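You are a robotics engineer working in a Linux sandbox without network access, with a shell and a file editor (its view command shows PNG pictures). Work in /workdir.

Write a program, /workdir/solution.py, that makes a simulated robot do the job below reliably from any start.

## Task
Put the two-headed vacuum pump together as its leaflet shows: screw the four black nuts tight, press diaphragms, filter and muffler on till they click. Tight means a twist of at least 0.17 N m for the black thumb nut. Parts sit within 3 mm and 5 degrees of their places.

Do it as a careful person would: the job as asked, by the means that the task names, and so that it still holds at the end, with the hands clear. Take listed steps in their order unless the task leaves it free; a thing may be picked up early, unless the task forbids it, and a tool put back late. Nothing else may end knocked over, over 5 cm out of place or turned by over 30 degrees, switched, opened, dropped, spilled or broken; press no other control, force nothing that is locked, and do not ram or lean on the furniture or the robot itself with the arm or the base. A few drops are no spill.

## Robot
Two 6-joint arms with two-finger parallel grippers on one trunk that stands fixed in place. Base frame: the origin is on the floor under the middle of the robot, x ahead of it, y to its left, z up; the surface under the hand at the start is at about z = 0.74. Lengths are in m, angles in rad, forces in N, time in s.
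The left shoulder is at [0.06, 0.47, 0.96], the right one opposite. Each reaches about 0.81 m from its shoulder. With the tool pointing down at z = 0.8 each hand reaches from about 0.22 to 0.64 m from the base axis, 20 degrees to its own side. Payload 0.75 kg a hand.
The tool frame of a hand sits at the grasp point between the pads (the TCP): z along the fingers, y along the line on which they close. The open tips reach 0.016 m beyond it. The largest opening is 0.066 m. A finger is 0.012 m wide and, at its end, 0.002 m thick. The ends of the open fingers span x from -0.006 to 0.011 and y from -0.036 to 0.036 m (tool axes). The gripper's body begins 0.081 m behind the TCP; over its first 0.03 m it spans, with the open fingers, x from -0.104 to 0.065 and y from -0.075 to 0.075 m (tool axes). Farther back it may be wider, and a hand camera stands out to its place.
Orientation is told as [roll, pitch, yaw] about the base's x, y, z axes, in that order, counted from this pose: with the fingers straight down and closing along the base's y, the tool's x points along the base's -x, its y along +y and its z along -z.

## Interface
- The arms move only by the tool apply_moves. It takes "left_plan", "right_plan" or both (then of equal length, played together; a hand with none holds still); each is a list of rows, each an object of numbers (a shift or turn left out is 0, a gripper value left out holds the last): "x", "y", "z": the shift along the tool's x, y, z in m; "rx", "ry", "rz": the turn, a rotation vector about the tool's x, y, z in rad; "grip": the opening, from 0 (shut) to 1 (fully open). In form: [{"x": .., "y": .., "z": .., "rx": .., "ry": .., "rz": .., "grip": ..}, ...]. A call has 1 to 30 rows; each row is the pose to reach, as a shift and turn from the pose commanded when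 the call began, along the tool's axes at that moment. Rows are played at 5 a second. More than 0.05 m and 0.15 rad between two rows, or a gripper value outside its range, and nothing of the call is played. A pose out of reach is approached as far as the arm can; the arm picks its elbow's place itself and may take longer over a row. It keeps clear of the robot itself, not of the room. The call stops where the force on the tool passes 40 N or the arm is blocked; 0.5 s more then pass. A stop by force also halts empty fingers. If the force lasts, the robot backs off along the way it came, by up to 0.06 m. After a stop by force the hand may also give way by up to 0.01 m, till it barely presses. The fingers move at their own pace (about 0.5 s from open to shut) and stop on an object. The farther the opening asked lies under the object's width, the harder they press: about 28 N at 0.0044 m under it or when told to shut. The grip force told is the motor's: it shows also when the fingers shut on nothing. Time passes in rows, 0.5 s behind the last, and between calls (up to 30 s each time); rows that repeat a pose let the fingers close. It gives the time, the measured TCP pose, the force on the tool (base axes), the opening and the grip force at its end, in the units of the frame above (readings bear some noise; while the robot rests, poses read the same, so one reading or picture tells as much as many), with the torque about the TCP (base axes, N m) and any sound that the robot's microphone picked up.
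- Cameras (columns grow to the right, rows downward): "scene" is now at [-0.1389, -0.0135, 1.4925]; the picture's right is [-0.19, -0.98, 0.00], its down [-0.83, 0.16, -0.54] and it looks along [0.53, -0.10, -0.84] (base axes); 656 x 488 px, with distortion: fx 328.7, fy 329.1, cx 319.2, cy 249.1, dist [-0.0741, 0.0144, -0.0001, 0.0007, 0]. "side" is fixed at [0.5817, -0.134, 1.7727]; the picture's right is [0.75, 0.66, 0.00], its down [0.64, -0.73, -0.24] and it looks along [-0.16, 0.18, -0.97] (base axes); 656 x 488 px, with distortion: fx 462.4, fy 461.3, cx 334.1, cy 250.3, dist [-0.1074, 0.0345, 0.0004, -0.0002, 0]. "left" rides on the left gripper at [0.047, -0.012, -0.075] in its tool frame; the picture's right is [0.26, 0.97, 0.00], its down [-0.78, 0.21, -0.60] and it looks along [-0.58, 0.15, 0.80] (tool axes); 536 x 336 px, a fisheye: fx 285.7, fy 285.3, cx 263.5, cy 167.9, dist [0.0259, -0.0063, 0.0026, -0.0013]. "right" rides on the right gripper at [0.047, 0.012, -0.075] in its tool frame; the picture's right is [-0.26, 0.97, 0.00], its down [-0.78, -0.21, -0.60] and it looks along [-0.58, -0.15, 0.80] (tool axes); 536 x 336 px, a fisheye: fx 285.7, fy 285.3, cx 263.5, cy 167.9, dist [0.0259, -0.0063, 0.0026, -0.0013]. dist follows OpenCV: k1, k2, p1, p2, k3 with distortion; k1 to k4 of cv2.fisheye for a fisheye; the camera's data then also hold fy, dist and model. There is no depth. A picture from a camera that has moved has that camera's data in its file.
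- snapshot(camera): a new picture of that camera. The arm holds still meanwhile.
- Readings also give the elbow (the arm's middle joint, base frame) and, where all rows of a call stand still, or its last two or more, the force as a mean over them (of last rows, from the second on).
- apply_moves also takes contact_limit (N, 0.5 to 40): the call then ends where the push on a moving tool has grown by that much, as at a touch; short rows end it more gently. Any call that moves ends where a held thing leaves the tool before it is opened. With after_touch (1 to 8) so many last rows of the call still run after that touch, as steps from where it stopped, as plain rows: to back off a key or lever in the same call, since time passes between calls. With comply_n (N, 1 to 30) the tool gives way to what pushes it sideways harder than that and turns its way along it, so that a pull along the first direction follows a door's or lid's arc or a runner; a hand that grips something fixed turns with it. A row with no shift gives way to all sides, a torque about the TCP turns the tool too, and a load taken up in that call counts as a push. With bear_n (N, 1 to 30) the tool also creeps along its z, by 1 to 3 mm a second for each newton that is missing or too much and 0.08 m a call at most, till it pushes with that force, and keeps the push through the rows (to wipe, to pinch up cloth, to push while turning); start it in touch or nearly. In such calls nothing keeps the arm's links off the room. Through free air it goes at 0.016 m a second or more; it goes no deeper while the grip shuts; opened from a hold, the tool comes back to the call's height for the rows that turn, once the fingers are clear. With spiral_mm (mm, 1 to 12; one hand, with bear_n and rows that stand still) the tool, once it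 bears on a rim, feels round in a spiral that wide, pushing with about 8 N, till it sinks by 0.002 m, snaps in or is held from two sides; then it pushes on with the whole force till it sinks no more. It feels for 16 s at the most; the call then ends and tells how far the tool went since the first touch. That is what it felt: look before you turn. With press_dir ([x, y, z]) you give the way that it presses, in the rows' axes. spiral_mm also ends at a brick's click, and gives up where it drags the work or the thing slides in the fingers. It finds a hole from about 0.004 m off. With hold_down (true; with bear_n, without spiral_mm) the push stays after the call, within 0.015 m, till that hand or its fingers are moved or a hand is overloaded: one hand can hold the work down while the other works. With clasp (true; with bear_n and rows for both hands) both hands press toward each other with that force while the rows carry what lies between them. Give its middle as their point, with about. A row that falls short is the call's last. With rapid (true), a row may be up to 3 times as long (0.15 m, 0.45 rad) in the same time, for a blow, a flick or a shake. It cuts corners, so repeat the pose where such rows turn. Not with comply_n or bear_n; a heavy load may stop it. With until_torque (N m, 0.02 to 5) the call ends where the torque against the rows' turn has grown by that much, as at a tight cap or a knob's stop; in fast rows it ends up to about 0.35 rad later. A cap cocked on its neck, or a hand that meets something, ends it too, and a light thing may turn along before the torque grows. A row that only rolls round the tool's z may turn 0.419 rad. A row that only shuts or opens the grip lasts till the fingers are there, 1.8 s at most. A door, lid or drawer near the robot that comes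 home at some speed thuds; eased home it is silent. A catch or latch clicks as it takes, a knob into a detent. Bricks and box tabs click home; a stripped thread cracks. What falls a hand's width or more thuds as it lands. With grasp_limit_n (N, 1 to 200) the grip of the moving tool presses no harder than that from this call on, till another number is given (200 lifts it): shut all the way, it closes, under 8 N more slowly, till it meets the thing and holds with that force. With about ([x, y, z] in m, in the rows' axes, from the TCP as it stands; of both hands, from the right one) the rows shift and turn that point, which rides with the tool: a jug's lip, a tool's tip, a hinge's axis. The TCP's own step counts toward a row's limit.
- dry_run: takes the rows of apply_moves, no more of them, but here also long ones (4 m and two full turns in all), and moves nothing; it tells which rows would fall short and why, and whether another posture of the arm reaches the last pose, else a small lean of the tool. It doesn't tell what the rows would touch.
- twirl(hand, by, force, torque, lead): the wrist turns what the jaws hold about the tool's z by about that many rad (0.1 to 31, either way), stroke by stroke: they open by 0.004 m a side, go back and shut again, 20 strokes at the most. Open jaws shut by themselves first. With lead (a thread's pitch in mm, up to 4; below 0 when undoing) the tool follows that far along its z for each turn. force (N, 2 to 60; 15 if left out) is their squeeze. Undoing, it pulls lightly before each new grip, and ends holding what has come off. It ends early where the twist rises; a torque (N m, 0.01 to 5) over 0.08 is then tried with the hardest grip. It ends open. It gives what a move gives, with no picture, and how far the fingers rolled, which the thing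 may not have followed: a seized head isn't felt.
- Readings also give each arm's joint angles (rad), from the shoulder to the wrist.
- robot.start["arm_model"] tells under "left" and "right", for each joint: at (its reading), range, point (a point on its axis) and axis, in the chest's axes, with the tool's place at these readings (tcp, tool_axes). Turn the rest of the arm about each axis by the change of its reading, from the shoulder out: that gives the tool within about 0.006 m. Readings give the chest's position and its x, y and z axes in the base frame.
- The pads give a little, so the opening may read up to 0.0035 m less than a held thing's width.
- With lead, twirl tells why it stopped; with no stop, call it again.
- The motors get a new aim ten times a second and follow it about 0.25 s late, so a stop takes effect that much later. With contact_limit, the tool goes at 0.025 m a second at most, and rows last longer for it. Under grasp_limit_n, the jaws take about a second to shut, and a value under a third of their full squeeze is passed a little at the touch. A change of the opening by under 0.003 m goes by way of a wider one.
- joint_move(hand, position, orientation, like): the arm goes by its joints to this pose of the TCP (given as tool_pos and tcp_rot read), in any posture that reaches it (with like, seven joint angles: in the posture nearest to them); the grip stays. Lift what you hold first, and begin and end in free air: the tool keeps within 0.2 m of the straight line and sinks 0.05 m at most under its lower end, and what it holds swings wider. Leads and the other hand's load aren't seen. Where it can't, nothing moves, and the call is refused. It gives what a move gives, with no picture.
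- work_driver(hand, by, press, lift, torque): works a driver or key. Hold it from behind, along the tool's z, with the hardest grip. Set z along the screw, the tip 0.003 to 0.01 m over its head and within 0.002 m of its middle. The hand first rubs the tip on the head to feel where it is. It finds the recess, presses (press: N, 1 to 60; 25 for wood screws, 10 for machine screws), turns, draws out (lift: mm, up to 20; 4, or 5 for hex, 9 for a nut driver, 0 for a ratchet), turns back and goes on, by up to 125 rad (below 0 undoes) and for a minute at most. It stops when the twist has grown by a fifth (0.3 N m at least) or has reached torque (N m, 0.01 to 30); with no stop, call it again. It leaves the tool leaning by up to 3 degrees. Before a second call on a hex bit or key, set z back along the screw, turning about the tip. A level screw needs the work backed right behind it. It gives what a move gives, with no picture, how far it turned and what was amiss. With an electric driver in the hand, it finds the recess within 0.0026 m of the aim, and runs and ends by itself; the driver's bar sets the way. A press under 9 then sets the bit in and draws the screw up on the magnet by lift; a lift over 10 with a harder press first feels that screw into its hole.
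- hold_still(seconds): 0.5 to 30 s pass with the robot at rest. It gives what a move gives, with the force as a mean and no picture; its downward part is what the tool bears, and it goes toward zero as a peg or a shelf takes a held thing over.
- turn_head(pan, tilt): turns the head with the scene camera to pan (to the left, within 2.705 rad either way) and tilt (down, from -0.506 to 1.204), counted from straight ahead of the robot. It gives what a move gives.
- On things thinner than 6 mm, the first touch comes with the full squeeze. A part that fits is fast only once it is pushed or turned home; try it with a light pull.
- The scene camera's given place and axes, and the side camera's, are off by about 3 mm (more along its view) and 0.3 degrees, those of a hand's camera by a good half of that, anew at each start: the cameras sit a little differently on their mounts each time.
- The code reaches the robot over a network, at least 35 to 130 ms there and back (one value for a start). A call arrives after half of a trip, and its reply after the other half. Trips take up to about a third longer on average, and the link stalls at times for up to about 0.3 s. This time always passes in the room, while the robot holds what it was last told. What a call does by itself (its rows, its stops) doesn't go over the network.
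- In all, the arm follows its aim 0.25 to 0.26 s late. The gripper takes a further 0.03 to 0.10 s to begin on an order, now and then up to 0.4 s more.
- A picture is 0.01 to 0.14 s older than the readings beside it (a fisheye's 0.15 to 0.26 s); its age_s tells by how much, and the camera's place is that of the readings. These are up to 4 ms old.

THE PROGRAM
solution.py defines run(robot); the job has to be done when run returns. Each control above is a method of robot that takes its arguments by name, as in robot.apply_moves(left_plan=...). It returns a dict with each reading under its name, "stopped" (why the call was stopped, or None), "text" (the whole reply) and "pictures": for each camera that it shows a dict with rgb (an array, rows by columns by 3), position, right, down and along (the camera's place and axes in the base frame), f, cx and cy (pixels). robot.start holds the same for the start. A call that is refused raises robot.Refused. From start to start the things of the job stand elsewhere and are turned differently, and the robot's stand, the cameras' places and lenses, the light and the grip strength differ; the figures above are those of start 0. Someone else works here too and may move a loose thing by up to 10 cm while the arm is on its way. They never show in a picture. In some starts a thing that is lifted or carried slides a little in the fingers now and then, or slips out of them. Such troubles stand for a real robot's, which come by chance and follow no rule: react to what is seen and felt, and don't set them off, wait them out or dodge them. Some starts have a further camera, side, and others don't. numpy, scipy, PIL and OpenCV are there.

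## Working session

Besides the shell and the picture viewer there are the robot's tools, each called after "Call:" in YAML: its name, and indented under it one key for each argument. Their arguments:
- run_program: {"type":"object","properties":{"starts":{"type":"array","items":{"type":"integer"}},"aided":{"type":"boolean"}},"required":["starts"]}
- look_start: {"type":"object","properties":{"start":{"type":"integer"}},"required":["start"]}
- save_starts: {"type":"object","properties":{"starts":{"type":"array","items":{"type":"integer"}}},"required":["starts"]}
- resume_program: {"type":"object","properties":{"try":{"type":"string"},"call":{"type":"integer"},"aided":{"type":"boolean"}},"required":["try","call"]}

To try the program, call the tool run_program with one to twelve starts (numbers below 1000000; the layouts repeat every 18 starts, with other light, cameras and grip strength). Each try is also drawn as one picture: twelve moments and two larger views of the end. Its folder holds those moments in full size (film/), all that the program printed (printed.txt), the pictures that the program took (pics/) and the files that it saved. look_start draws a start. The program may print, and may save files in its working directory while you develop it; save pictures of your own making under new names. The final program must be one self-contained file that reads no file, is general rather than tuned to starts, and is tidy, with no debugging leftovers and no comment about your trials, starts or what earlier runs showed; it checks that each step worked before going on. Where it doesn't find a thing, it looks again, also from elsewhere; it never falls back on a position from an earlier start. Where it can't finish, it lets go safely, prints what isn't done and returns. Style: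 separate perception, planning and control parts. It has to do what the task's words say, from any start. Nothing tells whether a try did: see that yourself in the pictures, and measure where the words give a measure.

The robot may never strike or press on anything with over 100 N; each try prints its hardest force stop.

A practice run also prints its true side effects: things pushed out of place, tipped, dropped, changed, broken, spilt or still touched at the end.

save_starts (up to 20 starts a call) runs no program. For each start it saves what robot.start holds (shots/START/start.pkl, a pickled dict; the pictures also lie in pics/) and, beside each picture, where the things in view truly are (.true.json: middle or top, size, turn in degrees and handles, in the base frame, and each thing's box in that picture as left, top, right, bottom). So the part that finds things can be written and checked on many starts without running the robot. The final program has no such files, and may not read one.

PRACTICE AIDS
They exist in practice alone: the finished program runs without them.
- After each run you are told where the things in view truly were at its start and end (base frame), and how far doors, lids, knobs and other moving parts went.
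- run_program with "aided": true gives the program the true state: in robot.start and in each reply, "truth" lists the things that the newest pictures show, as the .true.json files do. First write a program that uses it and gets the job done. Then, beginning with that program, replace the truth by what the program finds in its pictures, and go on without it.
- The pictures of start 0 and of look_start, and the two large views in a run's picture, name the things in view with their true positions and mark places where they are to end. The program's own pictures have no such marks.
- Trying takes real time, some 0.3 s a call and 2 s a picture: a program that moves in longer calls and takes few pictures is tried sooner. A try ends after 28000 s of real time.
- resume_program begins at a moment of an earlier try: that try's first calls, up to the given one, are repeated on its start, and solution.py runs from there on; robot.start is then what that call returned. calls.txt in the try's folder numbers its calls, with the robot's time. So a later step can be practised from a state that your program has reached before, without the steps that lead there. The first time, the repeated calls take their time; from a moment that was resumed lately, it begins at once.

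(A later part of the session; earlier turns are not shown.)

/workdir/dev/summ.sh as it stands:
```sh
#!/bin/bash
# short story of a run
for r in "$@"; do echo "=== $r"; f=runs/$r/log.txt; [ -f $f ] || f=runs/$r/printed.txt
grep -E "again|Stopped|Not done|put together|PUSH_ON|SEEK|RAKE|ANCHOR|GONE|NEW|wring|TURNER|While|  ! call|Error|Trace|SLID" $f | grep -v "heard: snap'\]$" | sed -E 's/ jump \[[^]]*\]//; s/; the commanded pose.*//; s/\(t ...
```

Call:
run_program:
  starts: [60,64,68,57,72,77]
  aided: true

```text
start 60: the program ran to its end; ended at 679 s after 504 calls; force stops 0; side effects: none; picture: runs/038_start60/film.png
truly, at the start (base frame, m): valve plate middle [0.561, 0.147, 0.745], turned -93.0 degrees; blue pump head middle [0.494, -0.297, 0.752], turned -113.0 degrees; valve plate middle [0.581, -0.201, 0.745], turned -90.0 degrees; red pump head middle [0.511, 0.236, 0.752], turned -106.0 degrees; link pipe middle [0.431, -0.011, 0.753], turned -87.0 degrees; pump diaphragm middle [0.607, 0.218, 0.747], turned -90.0 degrees; black thumb nut middle [0.381, 0.047, 0.747], turned -78.0 degrees; black thumb nut middle [0.366, 0.115, 0.747], turned -63.0 degrees; pump diaphragm middle [0.668, -0.195, 0.747], turned -90.0 degrees; black thumb nut middle [0.378, -0.032, 0.747], turned -110.0 degrees; black thumb nut middle [0.368, -0.106, 0.747], turned -96.0 degrees; inlet filter middle [0.608, -0.278, 0.76], turned -99.0 degrees; exhaust muffler middle [0.669, 0.203, 0.755], turned -59.0 degrees; pump drive middle [0.54, -0.025, 0.79], turned -90.0 degrees
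truly, at the end (base frame, m): valve plate middle [0.539, 0.046, 0.811], turned -90.0 degrees; blue pump head middle [0.539, 0.044, 0.828], turned -90.0 degrees; valve plate middle [0.541, -0.094, 0.811], turned -90.0 degrees; red pump head middle [0.541, -0.095, 0.828], turned -89.0 degrees; link pipe middle [0.54, -0.025, 0.841], turned -89.0 degrees; pump diaphragm middle [0.539, 0.045, 0.808], turned -87.0 degrees; black thumb nut middle [0.499, 0.045, 0.841], turned -80.0 degrees; black thumb nut middle [0.579, 0.045, 0.841], turned -105.0 degrees; pump diaphragm middle [0.54, -0.095, 0.808], turned -45.0 degrees; black thumb nut middle [0.5, -0.095, 0.841], turned -133.0 degrees; black thumb nut middle [0.58, -0.095, 0.841], turned -151.0 degrees; inlet filter middle [0.539, 0.06, 0.851], turned -33.0 degrees; exhaust muffler middle [0.541, -0.111, 0.847], turned -126.0 degrees; ejector silencer middle [0.43, -0.575, 0.754], turned -90.0 degrees; cup stem middle [0.56, -0.445, 0.769], turned 90.0 degrees; cup stem middle [0.56, -0.485, 0.769], turned 90.0 degrees
The pump is put together.
END calls 504 t 679.4 cpu 73.770912463

start 64: the program ran to its end; ended at 768 s after 531 calls; force stops 3, the hardest at 40 N; side effects: none; picture: runs/038_start64/film.png
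truly, at the start (base frame, m): valve plate middle [0.55, 0.144, 0.745], turned -88.0 degrees; blue pump head middle [0.58, -0.322, 0.752], turned -121.0 degrees; valve plate middle [0.525, -0.192, 0.745], turned -87.0 degrees; red pump head middle [0.531, 0.235, 0.752], turned -79.0 degrees; link pipe middle [0.434, -0.031, 0.753], turned -68.0 degrees; pump diaphragm middle [0.655, 0.157, 0.747], turned -98.0 degrees; black thumb nut middle [0.377, 0.088, 0.747], turned -95.0 degrees; black thumb nut middle [0.308, 0.01, 0.747], turned -52.0 degrees; pump diaphragm middle [0.648, -0.097, 0.747], turned -96.0 degrees; black thumb nut middle [0.364, -0.028, 0.747], turned -112.0 degrees; black thumb nut middle [0.411, -0.232, 0.747], turned -106.0 degrees; inlet filter middle [0.735, -0.266, 0.76], turned -95.0 degrees; exhaust muffler middle [0.632, 0.268, 0.755], turned -82.0 degrees; pump drive middle [0.54, -0.025, 0.79], turned -90.0 degrees
truly, at the end (base frame, m): valve plate middle [0.529, 0.049, 0.811], turned -88.0 degrees; blue pump head middle [0.529, 0.049, 0.828], turned -88.0 degrees; valve plate middle [0.533, -0.09, 0.811], turned -89.0 degrees; red pump head middle [0.533, -0.091, 0.828], turned -89.0 degrees; link pipe middle [0.531, -0.021, 0.841], turned 92.0 degrees; pump diaphragm middle [0.529, 0.05, 0.808], turned -143.0 degrees; black thumb nut middle [0.569, 0.051, 0.841], turned -57.0 degrees; black thumb nut middle [0.493, -0.091, 0.841], turned -63.0 degrees; pump diaphragm middle [0.533, -0.09, 0.808], turned -159.0 degrees; black thumb nut middle [0.489, 0.048, 0.841], turned -96.0 degrees; black thumb nut middle [0.573, -0.089, 0.841], turned -38.0 degrees; inlet filter middle [0.528, 0.064, 0.851], turned -48.0 degrees; exhaust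 muffler middle [0.533, -0.107, 0.847], turned -159.0 degrees; cup stem middle [0.56, -0.445, 0.769], turned 90.0 degrees; ejector silencer middle [0.43, -0.575, 0.754], turned -90.0 degrees; cup stem middle [0.56, -0.485, 0.769], turned 90.0 degrees
The pump is put together.
END calls 531 t 767.9 cpu 85.759703438

start 68: the program ran to its end; ended at 610 s after 472 calls; force stops 0; side effects: none; picture: runs/038_start68/film.png
truly, at the start (base frame, m): valve plate middle [0.545, 0.137, 0.745], turned -82.0 degrees; blue pump head middle [0.464, -0.285, 0.752], turned -68.0 degrees; valve plate middle [0.526, -0.19, 0.745], turned -82.0 degrees; red pump head middle [0.465, 0.247, 0.752], turned -95.0 degrees; link pipe middle [0.443, -0.035, 0.753], turned -92.0 degrees; pump diaphragm middle [0.655, 0.1, 0.747], turned -62.0 degrees; black thumb nut middle [0.371, 0.022, 0.747], turned -116.0 degrees; black thumb nut middle [0.447, 0.135, 0.747], turned -100.0 degrees; pump diaphragm middle [0.636, -0.13, 0.747], turned -97.0 degrees; black thumb nut middle [0.369, -0.091, 0.747], turned -107.0 degrees; black thumb nut middle [0.422, -0.188, 0.747], turned -54.0 degrees; inlet filter middle [0.698, -0.297, 0.76], turned -86.0 degrees; exhaust muffler middle [0.677, 0.185, 0.755], turned -93.0 degrees; pump drive middle [0.54, -0.025, 0.79], turned -90.0 degrees; cup stem middle [0.56, -0.445, 0.769], turned 90.0 degrees; cup stem middle [0.6, -0.445, 0.769], turned 90.0 degrees
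truly, at the end (base frame, m): valve plate middle [0.54, 0.045, 0.811], turned -90.0 degrees; blue pump head middle [0.539, 0.044, 0.828], turned -90.0 degrees; valve plate middle [0.539, -0.095, 0.811], turned -90.0 degrees; red pump head middle [0.539, -0.096, 0.828], turned -91.0 degrees; link pipe middle [0.539, -0.026, 0.841], turned -90.0 degrees; pump diaphragm middle [0.54, 0.045, 0.808], turned -96.0 degrees; black thumb nut middle [0.5, 0.045, 0.841], turned -103.0 degrees; black thumb nut middle [0.58, 0.045, 0.841], turned -56.0 degrees; pump diaphragm middle [0.54, -0.095, 0.808], turned -86.0 degrees; black thumb nut middle [0.5, -0.095, 0.841], turned -127.0 degrees; black thumb nut middle [0.58, -0.095, 0.841], turned -10.0 degrees; inlet filter middle [0.539, 0.06, 0.851], turned -88.0 degrees; exhaust muffler middle [0.538, -0.112, 0.847], turned -159.0 degrees; ejector silencer middle [0.43, -0.575, 0.754], turned -90.0 degrees; cup stem middle [0.56, -0.445, 0.769], turned 90.0 degrees; cup stem middle [0.56, -0.485, 0.769], turned 90.0 degrees
The pump is put together.
END calls 472 t 609.5 cpu 76.582102854

start 57: the program ran to its end; ended at 532 s after 323 calls; force stops 0; side effects: none; picture: runs/038_start57/film.png
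truly, at the start (base frame, m): valve plate middle [0.566, 0.133, 0.745], turned -85.0 degrees; blue pump head middle [0.511, -0.325, 0.752], turned -103.0 degrees; valve plate middle [0.548, -0.225, 0.745], turned -104.0 degrees; red pump head middle [0.455, 0.22, 0.752], turned -86.0 degrees; link pipe middle [0.389, -0.008, 0.753], turned -78.0 degrees; pump diaphragm middle [0.661, 0.103, 0.747], turned -100.0 degrees; black thumb nut middle [0.478, 0.141, 0.747], turned -71.0 degrees; black thumb nut middle [0.376, 0.107, 0.747], turned -123.0 degrees; pump diaphragm middle [0.662, -0.206, 0.747], turned -78.0 degrees; black thumb nut middle [0.444, -0.098, 0.747], turned -70.0 degrees; black thumb nut middle [0.36, -0.14, 0.747], turned -120.0 degrees; inlet filter middle [0.63, -0.326, 0.76], turned -111.0 degrees; exhaust muffler middle [0.632, 0.251, 0.755], turned -84.0 degrees; pump drive middle [0.54, -0.025, 0.79], turned -90.0 degrees
truly, at the end (base frame, m): valve plate middle [0.54, 0.045, 0.811], turned 90.0 degrees; blue pump head middle [0.361, -0.013, 0.766], turned -66.0 degrees; valve plate middle [0.54, -0.095, 0.811], turned -90.0 degrees; red pump head middle [0.54, -0.095, 0.828], turned -90.0 degrees; link pipe middle [0.397, -0.003, 0.753], turned -78.0 degrees; pump diaphragm middle [0.54, 0.045, 0.808], turned -126.0 degrees; black thumb nut middle [0.478, 0.141, 0.747], turned -71.0 degrees; black thumb nut middle [0.376, 0.107, 0.747], turned -123.0 degrees; pump diaphragm middle [0.54, -0.095, 0.808], turned -32.0 degrees; black thumb nut middle [0.444, -0.098, 0.747], turned -70.0 degrees; black thumb nut middle [0.36, -0.14, 0.747], turned -120.0 degrees; inlet filter middle [0.63, -0.326, 0.76], turned -111.0 degrees; exhaust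 muffler middle [0.632, 0.251, 0.755], turned -84.0 degrees; ejector silencer middle [0.43, -0.575, 0.754], turned -90.0 degrees; cup stem middle [0.56, -0.445, 0.769], turned 90.0 degrees; cup stem middle [0.56, -0.485, 0.769], turned 90.0 degrees
Stopped: the blue head could not be fitted.
Not done: blue head, far left nut, near left nut, far right nut, near right nut, link pipe, inlet filter, exhaust muffler.
END calls 323 t 532.2 cpu 126.565135966

start 72: the program ran to its end; ended at 768 s after 556 calls; force stops 3, the hardest at 40 N; side effects: none; picture: runs/038_start72/film.png
truly, at the start (base frame, m): valve plate middle [0.576, 0.18, 0.745], turned -80.0 degrees; blue pump head middle [0.501, -0.281, 0.752], turned -69.0 degrees; valve plate middle [0.539, -0.185, 0.745], turned -87.0 degrees; red pump head middle [0.451, 0.224, 0.752], turned -92.0 degrees; link pipe middle [0.443, -0.018, 0.753], turned -90.0 degrees; pump diaphragm middle [0.668, 0.145, 0.747], turned -90.0 degrees; black thumb nut middle [0.367, 0.07, 0.747], turned -114.0 degrees; black thumb nut middle [0.449, 0.145, 0.747], turned -57.0 degrees; pump diaphragm middle [0.662, -0.094, 0.747], turned -116.0 degrees; black thumb nut middle [0.361, -0.104, 0.747], turned -77.0 degrees; black thumb nut middle [0.425, -0.155, 0.747], turned -90.0 degrees; inlet filter middle [0.649, -0.21, 0.76], turned -104.0 degrees; exhaust muffler middle [0.664, 0.228, 0.755], turned -58.0 degrees; pump drive middle [0.54, -0.025, 0.79], turned -90.0 degrees
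truly, at the end (base frame, m): valve plate middle [0.522, 0.055, 0.811], turned -88.0 degrees; blue pump head middle [0.52, 0.055, 0.828], turned -87.0 degrees; valve plate middle [0.528, -0.083, 0.811], turned -88.0 degrees; red pump head middle [0.528, -0.084, 0.828], turned -87.0 degrees; link pipe middle [0.524, -0.015, 0.841], turned -87.0 degrees; pump diaphragm middle [0.521, 0.056, 0.808], turned -138.0 degrees; black thumb nut middle [0.481, 0.054, 0.841], turned -103.0 degrees; black thumb nut middle [0.561, 0.058, 0.841], turned -13.0 degrees; pump diaphragm middle [0.527, -0.084, 0.808], turned 166.0 degrees; black thumb nut middle [0.487, -0.086, 0.841], turned -94.0 degrees; black thumb nut middle [0.567, -0.082, 0.841], turned -134.0 degrees; inlet filter middle [0.52, 0.071, 0.851], turned -113.0 degrees; exhaust muffler middle [0.529, -0.1, 0.847], turned -98.0 degrees; ejector silencer middle [0.43, -0.575, 0.754], turned -90.0 degrees; cup stem middle [0.56, -0.445, 0.769], turned 90.0 degrees; cup stem middle [0.56, -0.485, 0.769], turned 90.0 degrees
The pump is put together.
END calls 556 t 768.4 cpu 86.869280245

start 77: the program ran to its end; ended at 950 s after 659 calls; force stops 0; side effects: none; picture: runs/038_start77/film.png
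truly, at the start (base frame, m): valve plate middle [0.536, 0.14, 0.745], turned -85.0 degrees; blue pump head middle [0.433, -0.279, 0.752], turned -80.0 degrees; valve plate middle [0.527, -0.176, 0.745], turned -92.0 degrees; red pump head middle [0.535, 0.225, 0.752], turned -102.0 degrees; link pipe middle [0.421, -0.04, 0.753], turned -99.0 degrees; pump diaphragm middle [0.628, 0.142, 0.747], turned -87.0 degrees; black thumb nut middle [0.372, 0.086, 0.747], turned -59.0 degrees; black thumb nut middle [0.43, 0.108, 0.747], turned -87.0 degrees; pump diaphragm middle [0.578, -0.282, 0.747], turned -107.0 degrees; black thumb nut middle [0.347, -0.022, 0.747], turned -112.0 degrees; black thumb nut middle [0.372, -0.153, 0.747], turned -111.0 degrees; inlet filter middle [0.549, -0.344, 0.76], turned -87.0 degrees; exhaust muffler middle [0.668, 0.213, 0.755], turned -89.0 degrees; pump drive middle [0.54, -0.025, 0.79], turned -90.0 degrees
truly, at the end (base frame, m): valve plate middle [0.539, 0.045, 0.811], turned -90.0 degrees; blue pump head middle [0.538, 0.046, 0.828], turned -90.0 degrees; valve plate middle [0.54, -0.095, 0.811], turned -90.0 degrees; red pump head middle [0.539, -0.095, 0.828], turned -90.0 degrees; link pipe middle [0.539, -0.024, 0.841], turned -89.0 degrees; pump diaphragm middle [0.54, -0.095, 0.808], turned -157.0 degrees; black thumb nut middle [0.499, 0.045, 0.841], turned -74.0 degrees; black thumb nut middle [0.579, 0.046, 0.841], turned -129.0 degrees; pump diaphragm middle [0.539, 0.045, 0.808], turned -62.0 degrees; black thumb nut middle [0.5, -0.095, 0.841], turned -132.0 degrees; black thumb nut middle [0.58, -0.094, 0.841], turned -163.0 degrees; inlet filter middle [0.538, 0.062, 0.851], turned -25.0 degrees;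 exhaust muffler middle [0.54, -0.111, 0.847], turned -108.0 degrees; ejector silencer middle [0.43, -0.575, 0.754], turned -90.0 degrees; cup stem middle [0.56, -0.445, 0.769], turned 90.0 degrees; cup stem middle [0.56, -0.485, 0.769], turned 90.0 degrees
The pump is put together.
END calls 659 t 950.4 cpu 126.067528193
```

```bash
cd /workdir; wc -l src/*.py; ls runs | tail -30; W=170 dev/summ.sh 038_start57
```

```text
   143 src/a_geometry.py
   135 src/b_shapes.py
   128 src/c_parts.py
   521 src/d_perception.py
   502 src/e_planning.py
   233 src/f_control.py
   235 src/g_handling.py
   253 src/h_job.py
  2150 total
026_start41
026_start43
026_start44
026_start47
026_start50
027_start51
027_start52
028_start50
029_start41
029_start50
030_start11
030_start3
031_start54
031_start55
031_start60
031_start63
031_start64
031_start66
031_start67
031_start68
031_start70
031_start71
037_start78
037_start82
038_start57
038_start60
038_start64
038_start68
038_start72
038_start77
=== 038_start57
blue head: the blue pump head is no longer where it was; trying again.
blue head: the blue pump head is no longer where it was; trying again.
blue head: the blue pump head is no longer where it was; trying again.
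blue head: the blue pump head is no longer where it was; trying again.
blue head: the blue pump head is no longer where it was; trying again.
blue head: the blue pump head is no longer where it was; trying again.
blue head: the blue pump head is no longer where it was; trying again.
blue head: the blue pump head is no longer where it was; trying again.
blue head: the blue pump head is no longer where it was; trying again.
blue head: the blue pump head is no longer where it was; trying again.
blue head: the blue pump head is no longer where it was; trying again.
Stopped: the blue head could not be fitted.
Not done: blue head, far left nut, near left nut, far right nut, near right nut, link pipe, inlet filter, exhaust muffler.
```

```bash
cd /workdir; cat src/a_geometry.py src/b_shapes.py src/c_parts.py
```

```text
"""Assembles the two-headed vacuum pump in the order of its leaflet.

The parts are found by fitting their shapes to the pictures. Every fine move is
measured in the hand's own camera, since the arm's readings are too coarse for it.
"""
import cv2
import numpy as np
from scipy.spatial.transform import Rotation


class Trouble(Exception):
    """A step did not work."""


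# ======================================================================
# Geometry
# ======================================================================

MM = 0.001
UP, LEVEL = np.array([0.0, 0.0, 1.0]), np.array([1.0, 1.0, 0.0])
TOOL_DOWN = np.diag([-1.0, 1.0, -1.0])


def turn(vector):
    """The rotation matrix of a rotation vector."""
    return cv2.Rodrigues(np.array(vector, float))[0]


def turn_vector(matrix):
    return Rotation.from_matrix(matrix).as_rotvec()


def about_z(angle):
    return turn([0.0, 0.0, angle])


def unit(v):
    v = np.asarray(v, float)
    return v / np.maximum(np.linalg.norm(v, axis=-1, keepdims=True), 1e-12)


def wrap(angle, period=2 * np.pi):
    return (angle + period / 2) % period - period / 2


class Pose:
    """A rigid frame: rotation R and position p."""

    def __init__(self, p=(0, 0, 0), R=None):
        self.p = np.array(p, float)
        self.R = np.eye(3) if R is None else np.array(R, float)

    def __matmul__(self, other):
        return Pose(self.p + self.R @ other.p, self.R @ other.R)

    def __call__(self, points):
        return np.asarray(points, float) @ self.R.T + self.p

    @property
    def inv(self):
        return Pose(-self.R.T @ self.p, self.R.T)

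    @property
    def yaw(self):
        return np.arctan2(self.R[1, 0] - self.R[0, 1], self.R[0, 0] + self.R[1, 1])

    @property
    def lean(self):
        return np.arccos(np.clip(self.R[2, 2], -1, 1))

    def shifted(self, shift):
        return Pose(self.p + shift, self.R)

    def moved(self, step):
        """Shifted by step[:3] and turned about its origin by step[3:], in the parent's axes."""
        return Pose(self.p + step[:3], turn(step[3:]) @ self.R)

    def step_to(self, other):
        return np.r_[other.p - self.p, turn_vector(other.R @ self.R.T)]

    def swung(self, centre, vector):
        R = turn(vector)
        return Pose(centre + R @ (self.p - centre), R @ self.R)


def level(p, yaw=0.0):
    return Pose(p, about_z(yaw))


def leaning(p, heading, tilt):
    """A tool at p that points down, and by tilt towards heading."""
    return Pose(p, about_z(heading) @ turn([0, -tilt, 0]) @ TOOL_DOWN)


def span(a, b):
    """How far two poses are apart, with the turn counted as a length."""
    step = a.step_to(b)
    return np.linalg.norm(step[:3]) + 0.15 * np.linalg.norm(step[3:])


def orthonormal(matrix):
    u, _, v = np.linalg.svd(matrix)
    return u @ v


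class Lens:
    """Maps points in a camera's axes to pixels and back."""

    def __init__(self, picture):
        self.focal = np.array([picture["f"], picture.get("fy", picture["f"])])
        self.centre = np.array([picture["cx"], picture["cy"]])
        self.dist = np.array(picture.get("dist", np.zeros(5)), float)
        self.fisheye = picture.get("model") == "fisheye"
        self.matrix = np.array([[self.focal[0], 0, self.centre[0]], [0, self.focal[1], self.centre[1]], [0, 0, 1]])

    def project(self, points):
        """The pixels at which these points show."""
        xy, z, k = points[..., :2], points[..., 2:], self.dist
        if self.fisheye:
            r = np.maximum(np.linalg.norm(xy, axis=-1, keepdims=True), 1e-9)
            a = np.minimum(np.arctan2(r, z), 1.5)
            s = a * a
            flat = xy / r * a * (1 + s * (k[0] + s * (k[1] + s * (k[2] + s * k[3]))))
        else:
            flat = np.clip(xy / np.maximum(z, 1e-6), -2, 2)
            x, y = flat[..., :1], flat[..., 1:]
            s = x * x + y * y
            skew = np.concatenate([2 * k[2] * x * y + k[3] * (s + 2 * x * x),
                                   2 * k[3] * x * y + k[2] * (s + 2 * y * y)], -1)
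            flat = flat * (1 + s * (k[0] + s * (k[1] + s * k[4]))) + skew
        return flat * self.focal + self.centre

    def rays(self, pixels):
        """The unit rays through these pixels."""
        pixels = np.asarray(pixels, float)
        undo = cv2.fisheye.undistortPoints if self.fisheye else cv2.undistortPoints
        flat = undo(np.ascontiguousarray(pixels).reshape(-1, 1, 2), self.matrix, self.dist).reshape(pixels.shape)
        return unit(np.concatenate([flat, np.ones_like(flat[..., :1])], -1))


def camera_pose(picture):
    return Pose(picture["position"], orthonormal(np.column_stack([picture[k] for k in ("right", "down", "along")])))


# ======================================================================
# Shapes: the parts as boxes and cylinders
# ======================================================================

PAINT = {name: np.array(rgb, float) for name, rgb in dict(
    mat=(112, 162, 134), white=(240, 235, 225), red=(195, 55, 50), blue=(62, 98, 195), black=(58, 56, 56),
    metal=(175, 172, 170), brass=(165, 130, 50), sky=(70, 165, 235), orange=(220, 90, 60), hole=(28, 28, 28),
    grey=(100, 100, 102), steel=(150, 148, 146)).items()}
METAL_SIDE = np.array([80.0, 108.0, 98.0])
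SIDE_SHADE = 0.6
THIN = 0.2


class Solid:
    """A box, or a cylinder along one axis. Sizes are given in mm. Marks are very thin solids."""

    def __init__(self, low, high, paint, axis=None, edges=True):
        low, high = np.array(low, float) * MM, np.array(high, float) * MM
        self.centre, self.half = (low + high) / 2, (high - low) / 2
        self.paint, self.axis, self.edges = paint, axis, edges
        self.order = [0, 1, 2] if axis is None else [(axis + 1) % 3, (axis + 2) % 3, axis]

    def outline(self, eye, spacing):
        """Points on the edges that may show from eye, and their tangents."""
        h = self.half[self.order]
        flat = h < THIN * MM

        def along(length):
            n = int(np.clip(length / spacing, 3, 60))
            return (np.arange(n) + 0.5) / n

        points, tangents = [], []
        if self.axis is None:
            for a in np.flatnonzero(~flat):
                b, c = (a + 1) % 3, (a + 2) % 3
                for sb in ((0,) if flat[b] else (-1, 1)):
                    for sc in ((0,) if flat[c] else (-1, 1)):
                        s = along(2 * h[a])
                        line = np.zeros((len(s), 3))
                        line[:, a], line[:, b], line[:, c] = (2 * s - 1) * h[a], sb * h[b], sc * h[c]
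                        points.append(line)
                        tangents.append(np.tile(np.eye(3)[a], (len(s), 1)))
        else:
            a = 2 * np.pi * along(max(2 * np.pi * h[0], 10 * spacing))
            for end in ((0,) if flat[2] else (-1, 1)):
                points.append(np.column_stack([h[0] * np.cos(a), h[0] * np.sin(a), 0 * a + end * h[2]]))
                tangents.append(np.column_stack([-np.sin(a), np.cos(a), 0 * a]))
            e = (eye - self.centre)[self.order]
            if not flat[2] and np.hypot(e[0], e[1]) > h[0] * 1.01:
                s = along(2 * h[2])
                for side in (-1, 1):
                    a = np.arctan2(e[1], e[0]) + side * np.arccos(h[0] / np.hypot(e[0], e[1]))
                    points.append(np.column_stack([0 * s + h[0] * np.cos(a), 0 * s + h[0] * np.sin(a),
                                                   (2 * s - 1) * h[2]]))
                    tangents.append(np.tile(UP, (len(s), 1)))
        back = np.argsort(self.order)
        return np.vstack(points)[:, back] + self.centre, np.vstack(tangents)[:, back]

    def pierce(self, eye, rays):
        """Where the rays enter and leave, and the axis of the face they enter (3 for a curved one)."""
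        o, h = (eye - self.centre)[self.order], self.half[self.order]
        d = rays[:, self.order]
        d = np.where(np.abs(d) < 1e-9, 1e-9, d)
        mid, half = -o / d, h / np.abs(d)
        enter, leave = mid - half, mid + half
        if self.axis is None:
            return enter.max(1), leave.min(1), enter.argmax(1)
        a = d[:, 0] ** 2 + d[:, 1] ** 2
        b = (d[:, 0] * o[0] + d[:, 1] * o[1]) / a
        square = b * b - (o[0] ** 2 + o[1] ** 2 - h[0] ** 2) / a
        root = np.sqrt(np.maximum(square, 0))
        out = np.where(square > 0, np.minimum(root - b, leave[:, 2]), -np.inf)
        return np.maximum(-b - root, enter[:, 2]), out, np.where(enter[:, 2] > -b - root, self.axis, 3)

    def distance(self, points):
        """The signed distance of points from the surface."""
        h = self.half[self.order]
        d = (points - self.centre)[..., self.order]
        if self.axis is None:
            d = np.abs(d) - h
        else:
            d = np.stack([np.hypot(d[..., 0], d[..., 1]) - h[0], np.abs(d[..., 2]) - h[2]], -1)
        return np.linalg.norm(np.maximum(d, 0), axis=-1) + np.minimum(d.max(-1), 0)

    def colours(self):
        """The colour expected on the faces across x, y and z, and on a curved one."""
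        top = PAINT[self.paint]
        side = METAL_SIDE if self.paint == "metal" else top * SIDE_SHADE
        return np.array([side, side, top, top * 0.85 if self.axis != 2 or self.paint == "steel" else side])


def box(x, y, z, paint, edges=True):
    return Solid((x[0], y[0], z[0]), (x[1], y[1], z[1]), paint, None, edges)


def post(x, y, radius, z, paint, edges=True):
    return Solid((x - radius, y - radius, z[0]), (x + radius, y + radius, z[1]), paint, 2, edges)


def disc(x, y, radius, z, paint):
    return post(x, y, radius, (z, z + THIN / 2), paint)


def roller(y, z, radius, paint):
    return Solid((-radius, y[0], z - radius), (radius, y[1], z + radius), paint, 1)


class Shape:
    """A rigid set of solids. Its origin is the middle of its underside."""

    def __init__(self, solids):
        self.solids = list(solids)
        self.low = np.min([s.centre - s.half for s in self.solids], 0)
        self.high = np.max([s.centre + s.half for s in self.solids], 0)
        self.middle = (self.low + self.high) / 2
        self.radius = np.linalg.norm(self.high - self.low) / 2
        self.colours = np.array([s.colours() for s in self.solids])

    def outline(self, eye, spacing):
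        pieces = [s.outline(eye, spacing) for s in self.solids if s.edges]
        return np.vstack([p for p, _ in pieces]), np.vstack([t for _, t in pieces])

    def cast(self, eye, rays, chord=0.0):
        """For each unit ray: the distance to the first hit (inf for none), the solid and the face."""
        depth, which, face = np.full(len(rays), np.inf), np.full(len(rays), -1), np.zeros(len(rays), int)
        for i, solid in enumerate(self.solids):
            enter, leave, side = solid.pierce(eye, rays)
            hit = (leave - enter > chord) & (enter > 0) & (enter < depth)
            depth[hit], which[hit], face[hit] = enter[hit], i, side[hit]
        return depth, which, face

    def distance(self, points):
        return np.min([s.distance(points) for s in self.solids if s.half.min() > THIN * MM], 0)


# ======================================================================
# The parts of the pump and where they belong (mm; x ahead, y to the left)
# ======================================================================

TABLE = 0.74
BLOCK_Y, STUD_X, NIPPLE_Y = 70.2, 40.0, 16.1
PIPE_ENDS = (NIPPLE_Y - BLOCK_Y, BLOCK_Y - NIPPLE_Y)
BLOCK_TOP, PLATE_TOP, HEAD_TOP, STUD_TOP = 66.0, 76.0, 88.0, 100.0
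THREAD, PITCH, TIGHT = 6 * MM, 1 * MM, 0.17


def drive_shape():
    solids = [box((-53.9, 53.9), (-105.2, 105.2), (0, 5.9), "black"), roller((-42.2, 42.2), 36.3, 27.8, "black")]
    for y, label in ((BLOCK_Y, "blue"), (-BLOCK_Y, "red")):
        solids += [box((-49.9, 49.9), (y - 28, y + 28), (5.9, 64.9), "metal"), disc(0, y, 22.9, 64.9, "steel"),
                   box((-50.0, -49.9), (y - 23.2, y + 23.2), (14.4, 50.9), label), disc(0, y, 3.9, 67.7, "steel")]
        solids += [post(x, y, 2.9, (64.9, 98.4), "steel") for x in (-STUD_X, STUD_X)]
    return Shape(solids)


def plate_shape():
    return Shape([box((-50.1, 50.1), (-28.1, 28.1), (0, 9.6), "white"), disc(0, 0, 9.5, 9.6, "hole")]
                 + [disc(x, 0, 3.45, 9.6, "hole") for x in (-STUD_X, STUD_X)]
                 + [box((-11.8, 11.8), y, (9.6, 9.7), "orange") for y in ((14.2, 21.8), (-21.8, -14.2))])


def head_shape(paint, y):
    """y is the place of the brass nipple; the steel one stands opposite."""
    return Shape([box((-50, 50), (-28, 28), (0, 11.4), paint), post(0, y, 7.7, (11.4, 14.2), "brass"),
                  post(0, y, 4.8, (14.2, 23.4), "brass"), disc(0, y, 2.8, 25.0, "hole"),
                  post(0, -y, 3.0, (11.4, 19.0), "steel", False), disc(0, -y, 1.75, 19.9, "hole")]
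                 + [disc(x, 0, 3.7, 11.4, "hole") for x in (-STUD_X, STUD_X)])


def pipe_shape():
    return Shape([roller(PIPE_ENDS, 17.1, 5.7, "sky")] + [post(0, y, 8.45, (0, 22.4), "grey") for y in PIPE_ENDS]
                 + [disc(0, y, 6.0, 25.6, "grey") for y in PIPE_ENDS])


def diaphragm_shape():
    return Shape([post(0, 0, 21.9, (0, 3.5), "black"), post(0, 0, 7.85, (3.5, 13.2), "black"),
                  disc(0, 0, 7.85, 13.2, "grey")])


def nut_shape():
    return Shape([post(0, 0, 8.0, (0, 5.3), "black", False), post(0, 0, 11.9, (5.3, 14.4), "black"),
                  disc(0, 0, 3.15, 14.4, "hole")])


def filter_shape():
    return Shape([post(0, 0, 11.8, (0, 11.4), "blue"), post(0, 0, 11.4, (11.4, 35.8), "brass"),
                  post(0, 0, 11.9, (35.8, 38.5), "blue")])


class Hold:
    """A way to grip a part. Lengths are given in mm.

    width: between the pads. play: how much wider the fingers open. tips: how high over the part's underside their
    ends stay. at: the grip's middle, in the part's x and y. headings: those that the hand may have to the part,
    in degrees; their opposites serve as well.
    """

    def __init__(self, width, tips, headings=range(0, 180, 12), at=(0, 0), play=12.0):
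        self.width, self.tips, self.at, self.opening = width * MM, tips * MM, np.r_[at, 0] * MM, (width + play) * MM
        self.headings = np.radians(np.r_[headings, np.add(headings, 180)])


class Kind:
    """A sort of part.

    tone, mark: the colour by which it is picked out, and the height of that colour's middle in mm.
    period: the turn after which it looks the same (0 for a round one).
    holds: the first is the one to fit it with; the others serve to fetch it from a tight place.
    tops: the spots (x, y, z in mm) on which the closed fingertips can push it down. weight is in N.
    """

    def __init__(self, name, shape, count, tone, mark, period, holds=(), tops=(), weight=0.2):
        self.name, self.shape, self.count, self.tone, self.mark = name, shape, count, tone, mark * MM
        self.period, self.holds, self.weight = period, holds, weight
        self.touches = [Hold(0.0, z, at=(x, y), play=0.0) for x, y, z in tops]


ACROSS = Hold(56, 2.0, [0], play=10)
BY_RIM = [Hold(21, 3.0, [0], (0, y), 10) for y in (17.5, -17.5)]
BY_BLOCK = [Hold(56, 53.0, [0], (-36, y), 10) for y in (BLOCK_Y, -BLOCK_Y)]
BY_ELBOW = [Hold(16.9, 8.0, range(66, 115, 12), (0, y)) for y in PIPE_ENDS]
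DRIVE = Kind("pump drive", drive_shape(), 1, "red", 32.6, 2 * np.pi, BY_BLOCK, weight=0.0)
DIAPHRAGM = Kind("pump diaphragm", diaphragm_shape(), 2, "dark", 2, 0, [Hold(15.7, 5.0, range(0, 180, 5), play=8)],
                 [(0, 0, 13.5)])
PLATE = Kind("valve plate", plate_shape(), 2, "light", 9, np.pi, [ACROSS] + BY_RIM, [(25, 0, 10), (-25, 0, 10)], 0.8)
BLUE_HEAD = Kind("blue pump head", head_shape("blue", NIPPLE_Y), 1, "blue", 7, 2 * np.pi,
                 [ACROSS, Hold(9.6, 15.5, at=(0, NIPPLE_Y))], [(25, 0, 12), (-25, 0, 12)], 1.3)
RED_HEAD = Kind("red pump head", head_shape("red", -NIPPLE_Y), 1, "red", 7, 2 * np.pi,
                [ACROSS, Hold(9.6, 15.5, at=(0, -NIPPLE_Y))], [(25, 0, 12), (-25, 0, 12)], 1.3)
NUT = Kind("black thumb nut", nut_shape(), 4, "dark", 9, 0, [Hold(23.5, 3.5, play=10)])
PIPE = Kind("link pipe", pipe_shape(), 1, "sky", 17, np.pi, [Hold(11.4, 10.0, [90])] + BY_ELBOW,
            [(0, y, 26) for y in PIPE_ENDS])
FILTER = Kind("inlet filter", filter_shape(), 1, "blue", 38, 0, [Hold(23.0, 20.0)], [(0, 0, 39)])
MUFFLER = Kind("exhaust muffler", Shape([post(0, 0, 10.1, (0, 29.7), "red")]), 1, "red", 15, 0, [Hold(20.3, 13.0)],
               [(0, 0, 30)])
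PARTS = (PLATE, BLUE_HEAD, RED_HEAD, PIPE, DIAPHRAGM, FILTER, MUFFLER, NUT)


class Seat:
    """A part's place on the drive. Lengths are given in mm.

    mouth: the height at which it first meets what guides it. way: whether it is laid, clicked or screwed on.
    """

    def __init__(self, name, kind, at, mouth, way="laid"):
        self.name, self.kind, self.way = name, kind, way
        self.pose, self.mouth = Pose(np.array(at) * MM), (mouth - at[2]) * MM


SEATS = (Seat("left diaphragm", DIAPHRAGM, (0, BLOCK_Y, 61.5), 68, "clicked"),
         Seat("right diaphragm", DIAPHRAGM, (0, -BLOCK_Y, 61.5), 68, "clicked"),
         Seat("right valve plate", PLATE, (0, -BLOCK_Y, BLOCK_TOP), STUD_TOP),
         Seat("left valve plate", PLATE, (0, BLOCK_Y, BLOCK_TOP), STUD_TOP),
         Seat("red head", RED_HEAD, (0, -BLOCK_Y, PLATE_TOP), STUD_TOP),
         Seat("blue head", BLUE_HEAD, (0, BLOCK_Y, PLATE_TOP), STUD_TOP),
         Seat("far left nut", NUT, (STUD_X, BLOCK_Y, HEAD_TOP), STUD_TOP, "screwed"),
         Seat("near left nut", NUT, (-STUD_X, BLOCK_Y, HEAD_TOP), STUD_TOP, "screwed"),
         Seat("far right nut", NUT, (STUD_X, -BLOCK_Y, HEAD_TOP), STUD_TOP, "screwed"),
         Seat("near right nut", NUT, (-STUD_X, -BLOCK_Y, HEAD_TOP), STUD_TOP, "screwed"),
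         Seat("link pipe", PIPE, (0, 0, HEAD_TOP), 96),
         Seat("inlet filter", FILTER, (0, BLOCK_Y + NIPPLE_Y, 90.2), 101, "clicked"),
         Seat("exhaust muffler", MUFFLER, (0, -BLOCK_Y - NIPPLE_Y, 90.2), 101, "clicked"))
```

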